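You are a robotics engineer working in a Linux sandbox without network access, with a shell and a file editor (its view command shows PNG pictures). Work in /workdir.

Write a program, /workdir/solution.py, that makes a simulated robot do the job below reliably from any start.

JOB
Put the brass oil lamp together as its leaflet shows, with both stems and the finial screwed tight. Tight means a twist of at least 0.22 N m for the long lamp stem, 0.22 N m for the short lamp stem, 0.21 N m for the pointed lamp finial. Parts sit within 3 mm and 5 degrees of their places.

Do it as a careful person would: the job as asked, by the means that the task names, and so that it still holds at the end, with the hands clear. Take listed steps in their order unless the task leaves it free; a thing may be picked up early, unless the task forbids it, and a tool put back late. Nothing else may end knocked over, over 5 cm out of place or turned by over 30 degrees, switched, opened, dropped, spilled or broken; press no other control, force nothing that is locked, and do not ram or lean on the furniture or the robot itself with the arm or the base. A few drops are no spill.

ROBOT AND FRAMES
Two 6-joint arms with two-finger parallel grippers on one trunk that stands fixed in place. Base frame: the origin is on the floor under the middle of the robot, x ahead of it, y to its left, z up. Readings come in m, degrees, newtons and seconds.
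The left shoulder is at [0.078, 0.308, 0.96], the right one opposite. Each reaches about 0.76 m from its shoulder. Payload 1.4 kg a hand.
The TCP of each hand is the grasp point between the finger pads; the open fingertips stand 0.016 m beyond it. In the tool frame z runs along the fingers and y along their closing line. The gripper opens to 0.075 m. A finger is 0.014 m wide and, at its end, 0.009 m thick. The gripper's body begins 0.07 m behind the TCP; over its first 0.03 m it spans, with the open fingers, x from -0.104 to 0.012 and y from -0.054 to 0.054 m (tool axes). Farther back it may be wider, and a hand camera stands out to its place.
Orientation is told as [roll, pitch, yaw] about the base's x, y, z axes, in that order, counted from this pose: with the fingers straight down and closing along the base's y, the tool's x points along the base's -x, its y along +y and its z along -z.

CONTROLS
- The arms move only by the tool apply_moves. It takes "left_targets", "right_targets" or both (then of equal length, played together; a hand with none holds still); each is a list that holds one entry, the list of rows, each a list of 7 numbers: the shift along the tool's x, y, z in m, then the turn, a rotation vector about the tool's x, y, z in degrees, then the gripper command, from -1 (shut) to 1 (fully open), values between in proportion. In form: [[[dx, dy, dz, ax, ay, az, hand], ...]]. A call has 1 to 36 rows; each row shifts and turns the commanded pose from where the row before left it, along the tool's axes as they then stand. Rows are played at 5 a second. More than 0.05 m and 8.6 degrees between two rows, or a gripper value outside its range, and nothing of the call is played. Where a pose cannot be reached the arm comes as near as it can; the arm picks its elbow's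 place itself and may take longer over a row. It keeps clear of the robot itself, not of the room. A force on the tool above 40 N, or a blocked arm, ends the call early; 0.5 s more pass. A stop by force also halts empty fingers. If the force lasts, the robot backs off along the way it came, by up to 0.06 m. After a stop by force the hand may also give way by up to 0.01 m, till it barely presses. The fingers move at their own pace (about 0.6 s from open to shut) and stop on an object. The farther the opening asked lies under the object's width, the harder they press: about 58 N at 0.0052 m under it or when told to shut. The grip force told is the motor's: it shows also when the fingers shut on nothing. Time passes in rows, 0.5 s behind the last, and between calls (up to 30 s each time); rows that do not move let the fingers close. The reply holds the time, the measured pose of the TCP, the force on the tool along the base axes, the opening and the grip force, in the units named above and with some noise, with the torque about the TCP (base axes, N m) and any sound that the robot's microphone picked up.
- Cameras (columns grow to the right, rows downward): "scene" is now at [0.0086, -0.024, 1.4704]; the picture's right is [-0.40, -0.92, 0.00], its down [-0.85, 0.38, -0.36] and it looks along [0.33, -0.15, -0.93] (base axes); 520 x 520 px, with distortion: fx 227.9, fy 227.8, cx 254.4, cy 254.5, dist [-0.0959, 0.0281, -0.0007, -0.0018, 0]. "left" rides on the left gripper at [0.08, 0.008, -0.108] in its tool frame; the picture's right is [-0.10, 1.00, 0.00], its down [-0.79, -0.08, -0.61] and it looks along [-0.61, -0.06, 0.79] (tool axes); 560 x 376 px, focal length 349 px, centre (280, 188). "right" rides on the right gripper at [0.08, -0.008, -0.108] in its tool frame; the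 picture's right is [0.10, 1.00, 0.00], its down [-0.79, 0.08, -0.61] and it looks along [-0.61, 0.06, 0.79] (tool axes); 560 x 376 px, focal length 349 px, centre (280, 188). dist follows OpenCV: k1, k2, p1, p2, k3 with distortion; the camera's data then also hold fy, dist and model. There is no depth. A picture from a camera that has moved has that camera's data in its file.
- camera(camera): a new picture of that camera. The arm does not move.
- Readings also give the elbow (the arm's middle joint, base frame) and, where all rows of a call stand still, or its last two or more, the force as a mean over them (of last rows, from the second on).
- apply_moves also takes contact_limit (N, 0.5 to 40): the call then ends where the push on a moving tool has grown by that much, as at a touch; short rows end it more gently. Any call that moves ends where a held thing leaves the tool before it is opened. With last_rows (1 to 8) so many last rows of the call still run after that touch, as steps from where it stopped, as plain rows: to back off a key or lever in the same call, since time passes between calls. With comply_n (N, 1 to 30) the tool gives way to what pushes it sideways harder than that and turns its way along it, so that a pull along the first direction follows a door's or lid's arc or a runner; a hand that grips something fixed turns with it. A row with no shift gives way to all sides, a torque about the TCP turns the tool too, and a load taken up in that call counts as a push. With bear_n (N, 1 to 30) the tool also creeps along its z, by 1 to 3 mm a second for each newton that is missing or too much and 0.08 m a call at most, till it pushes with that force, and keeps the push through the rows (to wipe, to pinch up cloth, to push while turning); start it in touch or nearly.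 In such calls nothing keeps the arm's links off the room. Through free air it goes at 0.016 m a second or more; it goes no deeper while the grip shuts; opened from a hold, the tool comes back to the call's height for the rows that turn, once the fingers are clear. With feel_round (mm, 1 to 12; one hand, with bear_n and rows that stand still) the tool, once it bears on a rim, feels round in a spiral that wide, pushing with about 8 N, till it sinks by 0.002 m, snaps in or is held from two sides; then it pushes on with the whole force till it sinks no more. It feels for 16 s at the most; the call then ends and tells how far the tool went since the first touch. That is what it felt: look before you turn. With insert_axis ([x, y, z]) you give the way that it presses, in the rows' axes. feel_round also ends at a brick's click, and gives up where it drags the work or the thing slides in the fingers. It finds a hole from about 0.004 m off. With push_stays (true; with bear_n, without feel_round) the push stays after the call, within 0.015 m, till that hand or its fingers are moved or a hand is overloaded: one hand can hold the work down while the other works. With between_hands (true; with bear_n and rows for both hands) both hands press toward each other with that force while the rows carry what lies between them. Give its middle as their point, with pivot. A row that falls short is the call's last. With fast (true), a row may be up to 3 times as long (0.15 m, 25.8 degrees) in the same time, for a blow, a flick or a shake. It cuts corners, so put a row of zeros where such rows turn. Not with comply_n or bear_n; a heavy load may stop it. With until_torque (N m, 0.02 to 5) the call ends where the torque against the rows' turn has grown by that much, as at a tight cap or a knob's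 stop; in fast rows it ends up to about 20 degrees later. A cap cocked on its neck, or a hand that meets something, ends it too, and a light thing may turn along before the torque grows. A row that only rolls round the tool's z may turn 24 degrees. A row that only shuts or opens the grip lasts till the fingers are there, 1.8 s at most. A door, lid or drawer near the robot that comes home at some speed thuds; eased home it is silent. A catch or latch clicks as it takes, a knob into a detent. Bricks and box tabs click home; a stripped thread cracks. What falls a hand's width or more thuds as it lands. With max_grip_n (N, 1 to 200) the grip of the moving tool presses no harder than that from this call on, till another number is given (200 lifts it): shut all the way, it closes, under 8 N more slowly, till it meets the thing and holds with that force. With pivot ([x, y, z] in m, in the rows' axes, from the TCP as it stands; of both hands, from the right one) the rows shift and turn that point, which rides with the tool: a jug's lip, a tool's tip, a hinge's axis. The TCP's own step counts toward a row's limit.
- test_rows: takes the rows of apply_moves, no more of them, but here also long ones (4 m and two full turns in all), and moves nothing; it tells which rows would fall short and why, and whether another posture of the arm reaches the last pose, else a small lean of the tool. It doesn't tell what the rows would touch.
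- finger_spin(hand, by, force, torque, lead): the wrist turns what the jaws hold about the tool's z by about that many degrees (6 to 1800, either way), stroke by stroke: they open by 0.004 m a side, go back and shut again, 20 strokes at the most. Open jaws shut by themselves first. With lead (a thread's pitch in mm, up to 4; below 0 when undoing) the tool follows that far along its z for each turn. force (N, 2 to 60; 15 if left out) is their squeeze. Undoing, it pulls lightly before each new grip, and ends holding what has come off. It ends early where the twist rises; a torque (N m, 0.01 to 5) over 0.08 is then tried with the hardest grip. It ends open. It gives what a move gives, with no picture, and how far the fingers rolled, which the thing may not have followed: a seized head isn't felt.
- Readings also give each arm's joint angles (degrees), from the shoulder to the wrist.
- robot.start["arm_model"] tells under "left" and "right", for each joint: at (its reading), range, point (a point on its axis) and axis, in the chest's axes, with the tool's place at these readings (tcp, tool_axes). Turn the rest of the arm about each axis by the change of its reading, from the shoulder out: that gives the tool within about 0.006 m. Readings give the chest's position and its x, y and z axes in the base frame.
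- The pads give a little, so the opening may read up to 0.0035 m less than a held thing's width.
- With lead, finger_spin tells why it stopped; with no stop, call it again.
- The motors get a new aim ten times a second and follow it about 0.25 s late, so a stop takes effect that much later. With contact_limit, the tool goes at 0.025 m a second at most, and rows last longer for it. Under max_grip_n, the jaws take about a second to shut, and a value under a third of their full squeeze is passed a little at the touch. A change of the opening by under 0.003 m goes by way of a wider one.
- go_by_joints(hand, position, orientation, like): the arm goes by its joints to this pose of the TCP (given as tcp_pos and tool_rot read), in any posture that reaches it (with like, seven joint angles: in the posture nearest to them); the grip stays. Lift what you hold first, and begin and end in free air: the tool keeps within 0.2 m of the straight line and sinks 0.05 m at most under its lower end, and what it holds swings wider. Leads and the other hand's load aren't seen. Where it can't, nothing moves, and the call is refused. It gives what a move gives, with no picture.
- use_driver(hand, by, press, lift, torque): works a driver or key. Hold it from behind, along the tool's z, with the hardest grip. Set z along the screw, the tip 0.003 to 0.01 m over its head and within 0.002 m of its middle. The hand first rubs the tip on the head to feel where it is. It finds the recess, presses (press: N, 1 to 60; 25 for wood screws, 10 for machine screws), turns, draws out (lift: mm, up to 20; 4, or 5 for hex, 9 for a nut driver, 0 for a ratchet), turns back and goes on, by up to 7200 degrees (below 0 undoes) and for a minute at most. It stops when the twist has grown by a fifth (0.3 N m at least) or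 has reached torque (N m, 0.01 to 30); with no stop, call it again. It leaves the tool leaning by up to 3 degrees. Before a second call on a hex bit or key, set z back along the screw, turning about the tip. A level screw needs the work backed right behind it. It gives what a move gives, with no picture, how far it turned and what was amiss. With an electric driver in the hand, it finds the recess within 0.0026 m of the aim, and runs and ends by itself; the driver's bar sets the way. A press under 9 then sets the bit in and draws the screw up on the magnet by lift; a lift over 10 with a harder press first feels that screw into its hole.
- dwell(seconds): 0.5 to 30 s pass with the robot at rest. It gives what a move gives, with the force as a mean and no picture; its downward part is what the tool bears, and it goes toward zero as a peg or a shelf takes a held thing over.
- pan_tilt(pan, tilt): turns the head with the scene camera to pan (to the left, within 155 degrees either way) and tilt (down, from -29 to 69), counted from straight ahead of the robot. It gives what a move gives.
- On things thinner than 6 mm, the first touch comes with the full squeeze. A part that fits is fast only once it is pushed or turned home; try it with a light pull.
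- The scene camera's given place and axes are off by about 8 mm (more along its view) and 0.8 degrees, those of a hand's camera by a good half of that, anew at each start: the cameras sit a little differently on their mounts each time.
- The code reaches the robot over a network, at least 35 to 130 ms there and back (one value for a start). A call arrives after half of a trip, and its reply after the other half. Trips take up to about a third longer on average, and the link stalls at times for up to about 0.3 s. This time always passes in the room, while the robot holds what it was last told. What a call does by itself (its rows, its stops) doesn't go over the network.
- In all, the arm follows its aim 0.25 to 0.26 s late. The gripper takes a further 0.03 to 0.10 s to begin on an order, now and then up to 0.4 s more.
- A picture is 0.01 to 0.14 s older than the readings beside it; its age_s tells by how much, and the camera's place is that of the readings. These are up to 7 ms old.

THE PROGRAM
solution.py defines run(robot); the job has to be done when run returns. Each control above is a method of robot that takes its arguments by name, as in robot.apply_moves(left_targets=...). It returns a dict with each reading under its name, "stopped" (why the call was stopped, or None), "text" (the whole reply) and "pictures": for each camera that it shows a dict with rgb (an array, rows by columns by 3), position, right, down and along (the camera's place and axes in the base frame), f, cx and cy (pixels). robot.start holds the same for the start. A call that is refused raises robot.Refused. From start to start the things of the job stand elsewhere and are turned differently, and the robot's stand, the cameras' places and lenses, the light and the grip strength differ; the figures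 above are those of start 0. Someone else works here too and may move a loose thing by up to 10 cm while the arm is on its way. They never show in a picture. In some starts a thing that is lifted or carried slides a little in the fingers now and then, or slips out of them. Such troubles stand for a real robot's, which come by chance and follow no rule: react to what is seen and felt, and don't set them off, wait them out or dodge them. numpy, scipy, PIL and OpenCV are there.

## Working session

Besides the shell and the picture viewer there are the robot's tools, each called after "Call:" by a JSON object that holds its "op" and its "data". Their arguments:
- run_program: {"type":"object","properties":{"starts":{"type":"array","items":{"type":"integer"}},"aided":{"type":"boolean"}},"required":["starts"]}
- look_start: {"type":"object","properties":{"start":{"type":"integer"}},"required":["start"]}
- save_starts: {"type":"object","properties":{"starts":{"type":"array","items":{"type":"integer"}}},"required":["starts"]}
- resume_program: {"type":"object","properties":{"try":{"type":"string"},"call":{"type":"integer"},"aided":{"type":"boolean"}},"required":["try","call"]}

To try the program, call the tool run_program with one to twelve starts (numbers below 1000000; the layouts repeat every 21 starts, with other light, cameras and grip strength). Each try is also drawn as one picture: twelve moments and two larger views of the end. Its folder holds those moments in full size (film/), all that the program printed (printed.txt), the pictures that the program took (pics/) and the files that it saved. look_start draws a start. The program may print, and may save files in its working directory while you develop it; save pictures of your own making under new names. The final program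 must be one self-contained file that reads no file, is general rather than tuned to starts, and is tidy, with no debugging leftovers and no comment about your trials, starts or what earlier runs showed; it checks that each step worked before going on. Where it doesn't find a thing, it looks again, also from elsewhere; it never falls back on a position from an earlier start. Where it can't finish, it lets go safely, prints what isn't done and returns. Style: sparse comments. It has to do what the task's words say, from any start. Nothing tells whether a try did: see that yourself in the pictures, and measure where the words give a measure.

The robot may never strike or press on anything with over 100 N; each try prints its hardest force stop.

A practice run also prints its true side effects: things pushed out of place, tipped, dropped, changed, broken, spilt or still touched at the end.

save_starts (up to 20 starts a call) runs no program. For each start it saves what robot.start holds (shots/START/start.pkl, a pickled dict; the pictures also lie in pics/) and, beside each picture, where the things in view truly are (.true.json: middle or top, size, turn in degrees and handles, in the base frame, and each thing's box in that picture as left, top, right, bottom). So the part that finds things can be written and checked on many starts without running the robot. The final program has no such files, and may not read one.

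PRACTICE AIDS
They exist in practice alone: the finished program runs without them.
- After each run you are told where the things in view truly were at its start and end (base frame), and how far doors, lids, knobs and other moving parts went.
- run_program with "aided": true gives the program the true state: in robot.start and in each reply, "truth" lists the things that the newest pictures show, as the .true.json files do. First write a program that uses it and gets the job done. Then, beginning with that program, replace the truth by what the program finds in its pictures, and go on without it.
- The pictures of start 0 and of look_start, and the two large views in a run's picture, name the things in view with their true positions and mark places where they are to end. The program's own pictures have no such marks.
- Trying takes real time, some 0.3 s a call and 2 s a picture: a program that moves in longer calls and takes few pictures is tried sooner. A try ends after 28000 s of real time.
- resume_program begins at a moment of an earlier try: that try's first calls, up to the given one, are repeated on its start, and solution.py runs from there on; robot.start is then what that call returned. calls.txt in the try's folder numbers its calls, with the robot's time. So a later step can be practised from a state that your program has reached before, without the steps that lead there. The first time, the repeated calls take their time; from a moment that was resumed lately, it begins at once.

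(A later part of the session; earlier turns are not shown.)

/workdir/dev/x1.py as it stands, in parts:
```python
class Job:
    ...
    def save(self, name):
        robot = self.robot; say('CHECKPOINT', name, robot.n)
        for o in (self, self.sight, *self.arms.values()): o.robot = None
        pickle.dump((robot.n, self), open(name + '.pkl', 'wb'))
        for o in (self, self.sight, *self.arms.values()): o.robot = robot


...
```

```bash
cd /workdir && ls runs/040_start138; head -30 runs/040_start138/calls.txt; for s in 131 132 133 134 135 136 137 138 139 140; do echo $s $(ls runs/040_start$s/pics | wc -l) $(awk '{print $0}' runs/040_start$s/calls.txt | grep -c finger_spin) $(grep -c go_by_joints runs/040_start$s/calls.txt); done; sed -n 1360,1808p solution.py
```

```text
calls.txt
film
film.png
pics
printed.txt
solution.py
1 4.3 s apply_moves
2 7.1 s apply_moves
3 7.2 s camera
4 13.0 s apply_moves
5 13.1 s camera
6 16.3 s apply_moves
7 16.4 s camera
8 21.2 s apply_moves
9 21.2 s camera
10 24.5 s apply_moves
11 24.6 s camera
12 27.1 s apply_moves
13 27.2 s camera
14 30.9 s apply_moves
15 31.0 s camera
16 35.6 s apply_moves
17 35.7 s camera
18 38.8 s apply_moves
19 38.9 s camera
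20 39.2 s camera
21 42.0 s apply_moves
22 43.2 s apply_moves
23 43.3 s camera
24 44.9 s apply_moves
25 45.0 s camera
26 47.1 s apply_moves
27 47.2 s camera
28 48.5 s apply_moves
29 49.8 s apply_moves
30 49.9 s camera
131 250 0 0
132 246 0 0
133 246 0 0
134 262 0 0
135 266 0 0
136 246 0 0
137 276 0 0
138 342 0 0
139 246 0 0
140 258 0 0
                room = np.minimum(room, gap - (0.155 if other is avoid else 0.025))
        spots = spots[(room > radius) & (spots[:, 0] > 0.27)]
        return spots[np.argsort(np.linalg.norm(spots - near, axis=1))]

    # Handling

    def see(self, arm, part, least=0.5):
        """Looks at a part on the table or the lamp, which has to be where it was."""
        before = part.body()
        (self.foot if part.parent is self.foot else part).loosen([0.002, 0.002, 0], [0, 0, 3 * (not before.upright)])
        share = self.sight.look(arm.name).get(part, 0)
        body = part.body()
        if not part.found or np.linalg.norm(body.base - before.base) > 0.02 or angle(body.axis, before.axis) > 15:
            raise Trouble(f'the {part.shape.name} has been moved')
        if share < least:
            part.known = part.mounted or part is self.foot
            part.askew = not part.known
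            raise Trouble(f'the {part.shape.name} does not look as it should')

    def reach(self, arm, part, *way):
        """Brings the open fingers round a part."""
        p, R = hold(part.body(), *way)
        self.room.go(arm, p - STANDOFF * R[:, 2], R)
        arm.jaws(open_width(part))
        self.see(arm, part)
        p, R = hold(part.body(), *way)
        arm.line(p - 0.035 * R[:, 2], R)
        self.see(arm, part)
        arm.nudge(*hold(part.body(), *way))
        self.see(arm, part, 0.4)
        arm.settle(*hold(part.body(), *way))

    def pinch(self, arm, part, force):
        arm.jaws(0, force)
        if not gripped(arm, part):
            raise Trouble(f'the fingers did not close on the {part.shape.name}')

    def pick(self, arm, part, *way):
        self.room.leeway = 0.0
        self.reach(arm, part, *way)
        self.pinch(arm, part, CARRY_GRIP)
        body, (p, R) = part.body(), arm.pose()
        body.base += R[:, 1] * ((p - body.at(part.shape.grip)) @ R[:, 1])
        part.put(arm, body, 0.0007, 0.7)
        arm.held, arm.held_at, part.askew = part, (p - body.base) @ body.axis, False
        arm.line(p + (0.035 if body.upright else 0.01 + part.shape.grip) * UP, R)
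        self.check_load(arm)

    def look_at_load(self, arm):
        """Sees how the held part sits in the fingers now; returns what else is seen."""
        if arm.reading['grasp_force'] < SCREW_GRIP / 2:
            arm.rest()
        if arm.opening < EMPTY:
            raise Trouble(f'the {arm.held.shape.name} has slipped out')
        arm.held.loosen(0.0005, 0.7)
        seen = self.sight.look(arm.name)
        return seen

    def check_load(self, arm):
        seen, part = self.look_at_load(arm), arm.held
        slid = np.linalg.norm(part.body().at(arm.held_at) - arm.pose()[0])
        if seen.get(part, 0) < 0.5 or slid > 0.018 or not gripped(arm, part):
            raise Trouble(f'the {part.shape.name} has slipped')
        return seen

    def carrying(self, arm, body, yaw, tilt=0):
        """The tool pose that holds its load as this body, turned to a heading round it and tilted that way."""
        load, (p, R) = arm.held.body(), arm.pose()
        T = body.axes @ attitude(yaw, tilt) @ TOOL_DOWN @ frame(load.axis, np.cross(R[:, 1], load.axis)).T
        return body.base + T @ (p - load.base), T @ R

    def carrying_way(self, arm, body, rise, wobble=0):
        """The best heading and tilt to set the load down as this body from above, or None."""
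        yaw, tilt = np.meshgrid(np.arange(-180, 180, 5), np.unique(np.linspace(-wobble, wobble, 5)))
        p, R = self.carrying(arm, body, yaw, tilt)
        ease = self.ease(arm, arm.held, p, R, (0, rise * UP, -0.05 * R[..., 2]))
        best = self.best_of(ease, np.abs(arm.solve(p, R)[0][..., 4:]).sum(axis=-1) / 2.3 + np.abs(tilt) / 12)
        return (yaw.flat[best], tilt.flat[best]) if ease.flat[best] > 0 else None

    def let_go(self, arm, rest=None):
        """Leaves the load on the lamp, or resting on the table as the given body."""
        part, arm.held = arm.held, None
        height = self.height(part) if part.shape.tight else self.seat_height(part)
        if rest:
            self.sight.stand(part, rest, 0.004)
        else:
            part.put(self.foot, self.on_lamp(part, height), [0.0005, 0.0005, 0.003], 0.5)
        arm.jaws(open_width(part))
        self.back_off(arm)

    def back_off(self, arm, by=0.06):
        p, R = arm.aimed()
        arm.line(p - by * R[:, 2], R)

    def resting_place(self, arm, avoid):
        """Where and how to stand the load, or else to lay it so that it can be stood up from there."""
        part, shape, here = arm.held, arm.held.shape, arm.pose()[0]
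        for spot in self.free_spots(part, shape.radius, here, avoid)[:300]:
            body = shape.resting(spot)
            if (way := self.carrying_way(arm, body, 0.03, shape.wobble)) and self.access(part, body) > 0.3:
                return body, way
        handy = np.where((LYING_GRASPS[1] <= 60) & ~LYING_GRASPS[2:].any(axis=0), 1, -1)
        for spot in self.free_spots(part, 0.7 * shape.height, here, avoid)[:90:3]:
            for body in (shape.resting(spot, axis) for axis in shape.rests[1::2]):
                if (way := self.carrying_way(arm, body, 0.03)) and self.grasp(arm, part, body, handy)[1] > 0.1:
                    return body, way
        raise Lost(f'there is no place to put the {shape.name} down')

    def put_down(self, arm, avoid=None):
        """Sets the load on a free spot, well away from a part to avoid."""
        for _ in range(4):
            body, way = self.resting_place(arm, avoid)
            p, R = self.carrying(arm, body, *way)
            self.room.go(arm, p + 0.028 * UP, R)
            self.look_at_load(arm)
            if angle(self.carrying(arm, body, *way)[1][:, 2], R[:, 2]) < 10:
                break
        p, R = self.carrying(arm, body, *way)
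        arm.nudge(p + 0.014 * UP, R)
        sure = self.look_at_load(arm).get(arm.held, 0) > 0.5
        p, R = self.carrying(arm, body, *way)
        arm.nudge(p + 0.01 * UP, R)
        arm.line(p - (0.003 if sure else 0.012) * UP, R, 0.002, contact_limit=8)
        body.base[:2] = arm.held.body().base[:2]
        self.let_go(arm, body)

    # Mounting

    def watch_lamp(self, arm):
        before = self.foot.body().base
        self.foot.loosen([0.001, 0.001, 0])
        seen = self.check_load(arm)
        if not any(part.whole is self.foot for part in seen):
            self.sight.look('scene')
        if not self.foot.found:
            raise Trouble('the lamp is out of sight')
        return np.linalg.norm(self.foot.body().base - before) < 0.01

    def hover(self, arm, part):
        """Holds a part just over the stud; returns the tool's heading."""
        tip, seat = self.tip_height(part), self.seat_height(part)
        for _ in range(3):
            if not (way := self.carrying_way(arm, self.on_lamp(part, seat), tip - seat + 0.02)):
                break
            yaw = way[0]
            self.room.go(arm, *self.carrying(arm, self.on_lamp(part, tip + 0.02), yaw))
            if self.watch_lamp(arm):
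                self.sight.look('scene')
                return yaw
        raise Trouble(f'cannot bring the {part.shape.name} over the lamp')

    def tap(self, arm, part, yaw):
        """Tries spot after spot with a light touch, till the part's hole has taken the stud."""
        tip, miss = self.tip_height(part), np.zeros(3)
        for above in (0.012, 0.007):
            arm.nudge(*self.carrying(arm, self.on_lamp(part, tip + above), yaw))
        for n in range(45):
            spot = self.on_lamp(part, tip + 0.002)
            spot.base += frame(UP, toward(yaw)) @ (np.sqrt(n) * toward(137.5 * n) * [0.00055, 0.00032, 0])
            p, R = self.carrying(arm, spot, yaw)
            above = [[*arm.aimed()[0][:2], p[2] + 0.006]] + [p - miss + rise * UP for rise in (0.007, 0.004, 0.0015, 0)]
            if arm.solve(p + 0.004 * UP, R)[1] < -1:
                raise NoWay(f'the {part.shape.name} is held too awkwardly')
            arm.through(above, R)
            miss = np.clip(miss + 0.4 * (part.body().base - spot.base), -0.006, 0.006)
            if n % 4 == 0 and not self.watch_lamp(arm):
                raise Trouble('the lamp has been moved')
            arm.shift((tip - 0.004 - self.height(part)) * UP)
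            if self.height(part) < tip - 0.0025:
                arm.shift(-0.0035 * UP)
                self.watch_lamp(arm)
                if self.height(part) < tip - 0.0033:
                    return
        raise Trouble(f'the {part.shape.name} does not go on the stud')

    def thread(self, arm, part):
        """Lowers the held part over the stud, onto its seat or the start of its thread."""
        self.tap(arm, part, self.hover(arm, part))
        goal = self.tip_height(part) - 0.009 if part.shape.tight else self.seat_height(part) - 0.002
        for push in (12,) if part.shape.tight else (12, 18, 24):
            if self.height(part) > goal + 0.004:
                arm.shift((goal - self.height(part)) * UP, contact_limit=push)
        self.let_go(arm)

    def stroke(self, arm, part):
        """The lean and the first and last headings of the longest stroke round a part on the lamp."""
        body = part.body()
        yaws = heading(body.base - arm.chain.base) + YAWS
        p, R = hold(body, yaws, LEANS)
        ok = (self.ease(arm, part, p, R, [0]) > 0.4) & (np.abs(YAWS) <= 65)
        ok &= self.ease(arm, part, p, R, [-STANDOFF * R[..., 2]]) > 0
        runs = [(lean, *row[where][[-1, 0]]) for lean, row, line in zip(LEANS[:, 0], yaws, ok)
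                for where, in ndimage.find_objects(ndimage.label(line)[0])]
        return max(runs, key=lambda run: run[1] - run[2] - abs(run[0] - 35), default=(0, 0, 0))

    def swing(self, arm, part, lean, start, end, step, sink=0.0, **options):
        """Turns the tool round a part's axis."""
        s = np.linspace(0, 1, int(abs(end - start) / step) + 2)[1:]
        p, R = hold(part.body(), start + s * (end - start), lean)
        return arm.drive(arm.solve(p - sink * s[:, None] * UP, R)[0], **options)

    def tighten(self, arm, part, lean, yaw, last):
        """Turns a part in small steps, weighing the twist beyond the arm's own friction; tells whether it is tight."""
        def twist(by):
            arm.drive(arm.solve(*hold(part.body(), np.full(3, yaw - by), lean))[0])
            return arm.reading['moment'][2]

        friction = np.mean([twist(by) for by in (2, 4, 6)][1:])
        self.pinch(arm, part, CARRY_GRIP)
        twists = [0]
        while 6 + 2 * len(twists) < min(52, yaw - last) and np.mean(twists[-2:]) < part.shape.tight + 0.17:
            twists.append(twist(6 + 2 * len(twists)) - friction)
        arm.jaws(open_width(part))
        return np.mean(twists[-2:]) > part.shape.tight + 0.1

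    def screw(self, part):
        """Turns a part down its thread, stroke by stroke, till it is tight."""
        strokes = {arm: self.stroke(arm, part) for arm in self.arms.values()}
        arm = max(strokes, key=lambda arm: strokes[arm][1] - strokes[arm][2] + 60 * arm.calibrated)
        self.use(arm)
        lean, first, last = self.stroke(arm, part)
        if first - last < 40:
            raise Trouble(f'there is no room to turn the {part.shape.name}')
        self.reach(arm, part, first, lean)
        turned = 0
        while turned < 3600:
            self.pinch(arm, part, SCREW_GRIP)
            snug = self.swing(arm, part, lean, first, last, 6, 0.001, until_torque=part.shape.tight)
            snug |= arm.reading['moment'][2] > 0.25
            turned += first - last
            arm.jaws(open_width(part))
            if snug:
                start = min(first, (first + last) / 2 + 25)
                self.take_up(arm, part, lean, start)
                if self.tighten(arm, part, lean, start, last):
                    return self.back_off(arm)
            self.take_up(arm, part, lean, first)
        raise Trouble(f'the {part.shape.name} does not come tight')

    def take_up(self, arm, part, lean, yaw):
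        """Brings the open fingers round a part on the lamp to a new heading."""
        arm.lead = np.zeros(6)
        self.swing(arm, part, lean, yaw + (heading(arm.aimed()[1][:, 2]) - yaw + 180) % 360 - 180, yaw, 7)
        part.loosen([0.0002, 0.0002, 0.001], 0.2)
        self.see(arm, part, 0.4)
        arm.settle(*hold(part.body(), yaw, lean))

    # Getting at things

    def access(self, part, body, **options):
        """The most room that an arm has to take a part standing as this body and mount it."""
        return max(self.grasp(arm, part, body, self.mounting_leans(arm, part), **options)[1]
                   for arm in self.arms.values())

    def take(self, part, to_mount):
        """Picks a part up, if an arm can; returns that arm."""
        for arm in self.ready_first(part.body().base):
            for _ in range(2):
                way, ease = self.grasp(arm, part, part.body(), self.mounting_leans(arm, part) if to_mount else 1)
                if ease <= 0:
                    break
                self.use(arm)
            else:
                self.pick(arm, part, *way)
                return arm

    def towing(self, arm, part):
        """A tool pose with a fingertip inside a dish's rim, and the shift that draws the dish best toward reach."""
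        body, (radius, height) = part.body(), part.shape.ledge
        inward = heading(arm.chain.base - body.base)
        others = [other.body() for other in self.parts if other.parent and other is not part]
        least, plans = min(self.access(part, body), 0) + 0.15, []
        for way in toward(inward + np.arange(-80, 81, 20)):
            R, cost = attitude(inward + 180 + TOWING[0], *TOWING[1:]), np.abs(TOWING[[0, 2]]).sum(axis=0) / 150
            p, ease = body.at(height) + radius * way - R @ FINGERTIP, 1
            for length in np.arange(0, 0.17, 0.015):
                shifts = length * way + 0.004 * UP, length * way + 0.034 * UP
                ease = np.minimum(ease, self.ease(arm, part, p, R, shifts, 0, without=[part]))
                p, R, cost, ease = (values[ease > 0] for values in (p, R, cost, ease))
                end = Body(part.shape, body.base + length * way)
                if not len(p) or length and (min(other.gap(end.skin()).min() for other in others) < 0.006
                                             or self.sight.on_table(end.base) < part.shape.radius):
                    break
                if length > TOW_LAG:
                    end.base -= TOW_LAG * way
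                    k = self.best_of(ease, cost)
                    access = self.access(part, end, without=[part])
                    if access > least:
                        plans.append((min(access, 0.4) + 0.2 * ease[k] - 2 * length, p[k], R[k], length * way))
                    if access > 0.4:
                        break
        return plans and max(plans, key=lambda plan: plan[0])[1:]

    def tow(self, arm, part):
        """Draws a dish nearer, if the arm can."""
        if not (plan := self.towing(arm, part)):
            return False
        if not arm.calibrated:
            self.use(arm)
            return True
        self.clear_for(arm)
        (p, R, shift), before = plan, part.body().base
        arm.jaws(0, 10)
        self.room.go(arm, p + 0.034 * UP, R)
        self.see(arm, part, 0.4)
        arm.nudge(p + part.body().base - before + 0.018 * UP, R)
        self.see(arm, part, 0.4)
        p = p + part.body().base - before
        arm.settle(p + 0.012 * UP, R)
        arm.line(p - 0.003 * UP, R, 0.002)
        for _ in range(3):
            arm.shift((p + shift - arm.pose()[0]) * [1, 1, 0], 0.005)
        arm.line(p + shift + 0.034 * UP, R)
        self.sight.stand(part, Body(part.shape, before + shift - TOW_LAG * unit(shift)), 0.015)
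        self.sight.look(arm.name)
        return True

    def move(self, part, avoid):
        """Stands a part elsewhere, if an arm can take it."""
        self.find(part)
        if not part.body().upright:
            for _ in range(2):
                part.loosen([0.003, 0.003, 0], [0, 0, 5])
                self.look_near(part.body().at(part.shape.middle)[None], 0.04)
            self.find(part)
        if arm := self.take(part, False):
            self.put_down(arm, avoid)
        return bool(arm)

    def make_way(self, part):
        """Moves a part that cannot be taken as it stands, or what is in its way."""
        body = part.body()
        gaps = {other: body.gap(other.body().skin()).min() for other in self.parts[1:]
                if other.parent is self.sight.top and other is not part}
        near = [other for other in sorted(gaps, key=gaps.get) if gaps[other] < 0.1]
        blocking = (other for other in gaps
                    if any(self.grasp(arm, part, body, without=[other])[1] > 0.2 for arm in self.arms.values()))
        if not (self.move(part, None) or any(self.move(other, part) for other in blocking)
                or part.shape.ledge and any(self.tow(arm, part) for arm in self.ready_first(body.base))
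                or any(self.move(other, part) for other in near)):
            if self.room.leeway >= 0.006:
                raise Lost(f'the {part.shape.name} is out of reach')
            self.room.leeway += 0.003

    def fetch(self, part):
        """Picks a part up with an arm that can mount it; returns that arm."""
        for _ in range(12):
            if part.body().upright and (arm := self.take(part, True)):
                return arm
            self.make_way(part)
            self.find(part)
        raise Trouble(f'cannot get at the {part.shape.name}')

    def check_seat(self, part):
        arm = min(self.arms.values(), key=lambda arm: np.linalg.norm(arm.pose()[0] - part.body().base))
        part.loosen([0.0002, 0.0002, 0.002])
        self.see(arm, part)
        for _ in range(3):
            if abs(self.height(part) - self.seat_height(part)) < 0.0025:
                part.mounted = True
                return
            part.loosen([0.0002, 0.0002, 0.002])
            self.look_near(part.body().base[None], 0.04)
        raise Trouble(f'the {part.shape.name} is not on its seat')

    def unload(self, arm):
        """Puts the load away, or notes that it is gone."""
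        part, (p, R) = arm.held, arm.pose()
        arm.rest()
        tip, height = self.tip_height(part), self.height(part)
        at_stud = np.linalg.norm(part.body().base - self.foot.body().at(height)) < 0.01 and height < tip + 0.01
        if arm.opening < EMPTY:
            arm.held, self.sight.toppled, part.askew = None, True, bool(part.shape.ledge)
            if at_stud:
                fallen = self.on_lamp(part, self.seat_height(part) + 0.005 * (part.shape.tight > 0))
                part.put(self.foot, fallen, 0.004, 1)
            else:
                self.sight.suppose(part, part.shape.resting(np.r_[part.body().base[:2], self.sight.table]))
            return
        if at_stud:
            arm.line(p + (tip + 0.02 - height) * UP, R, 0.004)
        self.put_down(arm)

    def recover(self):
        """Gets the hands empty and out of the way."""
        for arm in self.arms.values():
            arm.lead = np.zeros(6)
            if arm.held:
                self.unload(arm)
            if arm.grip < 0 and arm.opening > EMPTY:
                arm.jaws(min(FULL_OPENING, max(arm.opening + JAW_ROOM, 0.055)))
            if self.room.gaps(arm, arm.joints, arm.opening) < 0.015:
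                self.room.retreat(arm)

    def mount(self, part):
        for attempt in range(10):
            self.whim = 0.25 * max(0, attempt - 1)
            try:
                if attempt:
                    self.recover()
                self.find(self.foot, part)
                if part.parent is not self.foot:
                    self.thread(self.fetch(part), part)
                if part.shape.tight:
                    self.screw(part)
                return self.check_seat(part)
            except Lost:
                raise
            except Trouble as trouble:
                last = trouble
        raise last

    def build(self):
        self.get_bearings()
        for part in self.parts[1:]:
            self.mount(part)

    def abandon(self, arm):
        """Lowers the load onto the table just as it is held."""
        body, (p, R) = arm.held.body(), arm.pose()
        lowest = np.vstack([body.skin(), *arm.fingers()])[:, 2].min()
        for spot in self.free_spots(arm.held, 0.05, p, None)[:200:10]:
            goal = p + spot - [*body.at(body.shape.middle)[:2], lowest]
            with suppress(NoWay):
                self.room.go(arm, goal + 0.03 * UP, R)
                arm.line(goal - 0.005 * UP, R, 0.002, contact_limit=8)
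                return self.let_go(arm, body.shape.resting(spot))

    def stand_down(self):
        """Leaves the hands empty and clear of everything."""
        for _ in range(3):
            with suppress(Trouble):
                self.recover()
                return self.clear_for(None)
            for arm in self.arms.values():
                with suppress(Trouble):
                    self.abandon(arm) if arm.held else self.park(arm)


def run(robot):
    job = Job(robot)
    try:
        job.build()
    except Exception as trouble:
        print('Stopped:', trouble)
    if job.sight.on_table:
        job.stand_down()
    missing = [part.shape.name for part in job.parts[1:] if not part.mounted]
    print('Not mounted: ' + ', '.join(missing) if missing else 'The lamp is put together.')
```

View /workdir/runs/040_start138/film.png

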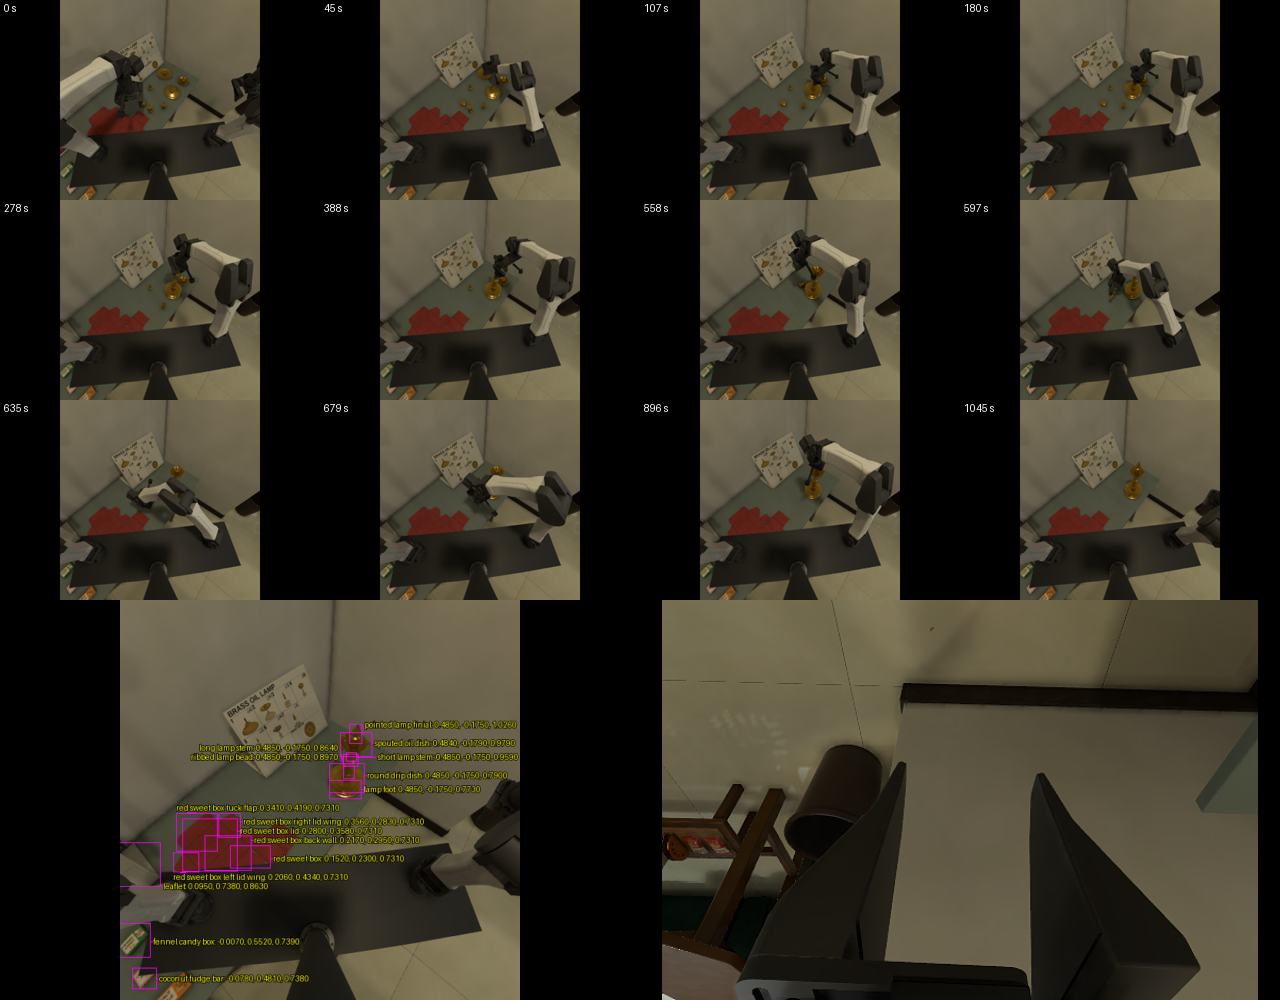

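```bash
cd /workdir && ls runs/040_start138/pics | head -8; cat > /tmp/sheet.py <<'EOF'
import sys, glob, os
from PIL import Image, ImageDraw
run, lo, hi, out = sys.argv[1], int(sys.argv[2]), int(sys.argv[3]), sys.argv[4]
cols = int(sys.argv[5]) if len(sys.argv) > 5 else 8
fs = sorted(f for f in glob.glob(f'/workdir/runs/{run}/pics/*') if not f.endswith('.json') and 'scene' not in f)
fs = [f for f in fs if lo <= int(os.path.basename(f).split('_')[0]) <= hi]
w = 1800 // cols; h = w * 376 // 560
rows = (len(fs) + cols - 1) // cols
im = Image.new('RGB', (cols * w, rows * h))
d = ImageDraw.Draw(im)
for i, f in enumerate(fs):
    im.paste(Image.open(f).convert('RGB').resize((w, h)), (i % cols * w, i // cols * h))
    d.text((i % cols * w + 2, i // cols * h + 2), os.path.basename(f)[:-4], fill=(255, 255, 0))
im.save(out)
print(len(fs), im.size)
EOF
for s in 131 132 133 134 135 136 137 138 139 140; do python3 /tmp/sheet.py 040_start$s 0 9999 /tmp/s$s.png 12; done
```

```text
000_left.json
000_left.png
000_right.json
000_right.png
000_scene.json
000_scene.png
004_scene.json
004_scene.png
111 (1800, 1000)
109 (1800, 1000)
109 (1800, 1000)
116 (1800, 1000)
116 (1800, 1000)
109 (1800, 1000)
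120 (1800, 1000)
144 (1800, 1200)
109 (1800, 1000)
113 (1800, 1000)
```

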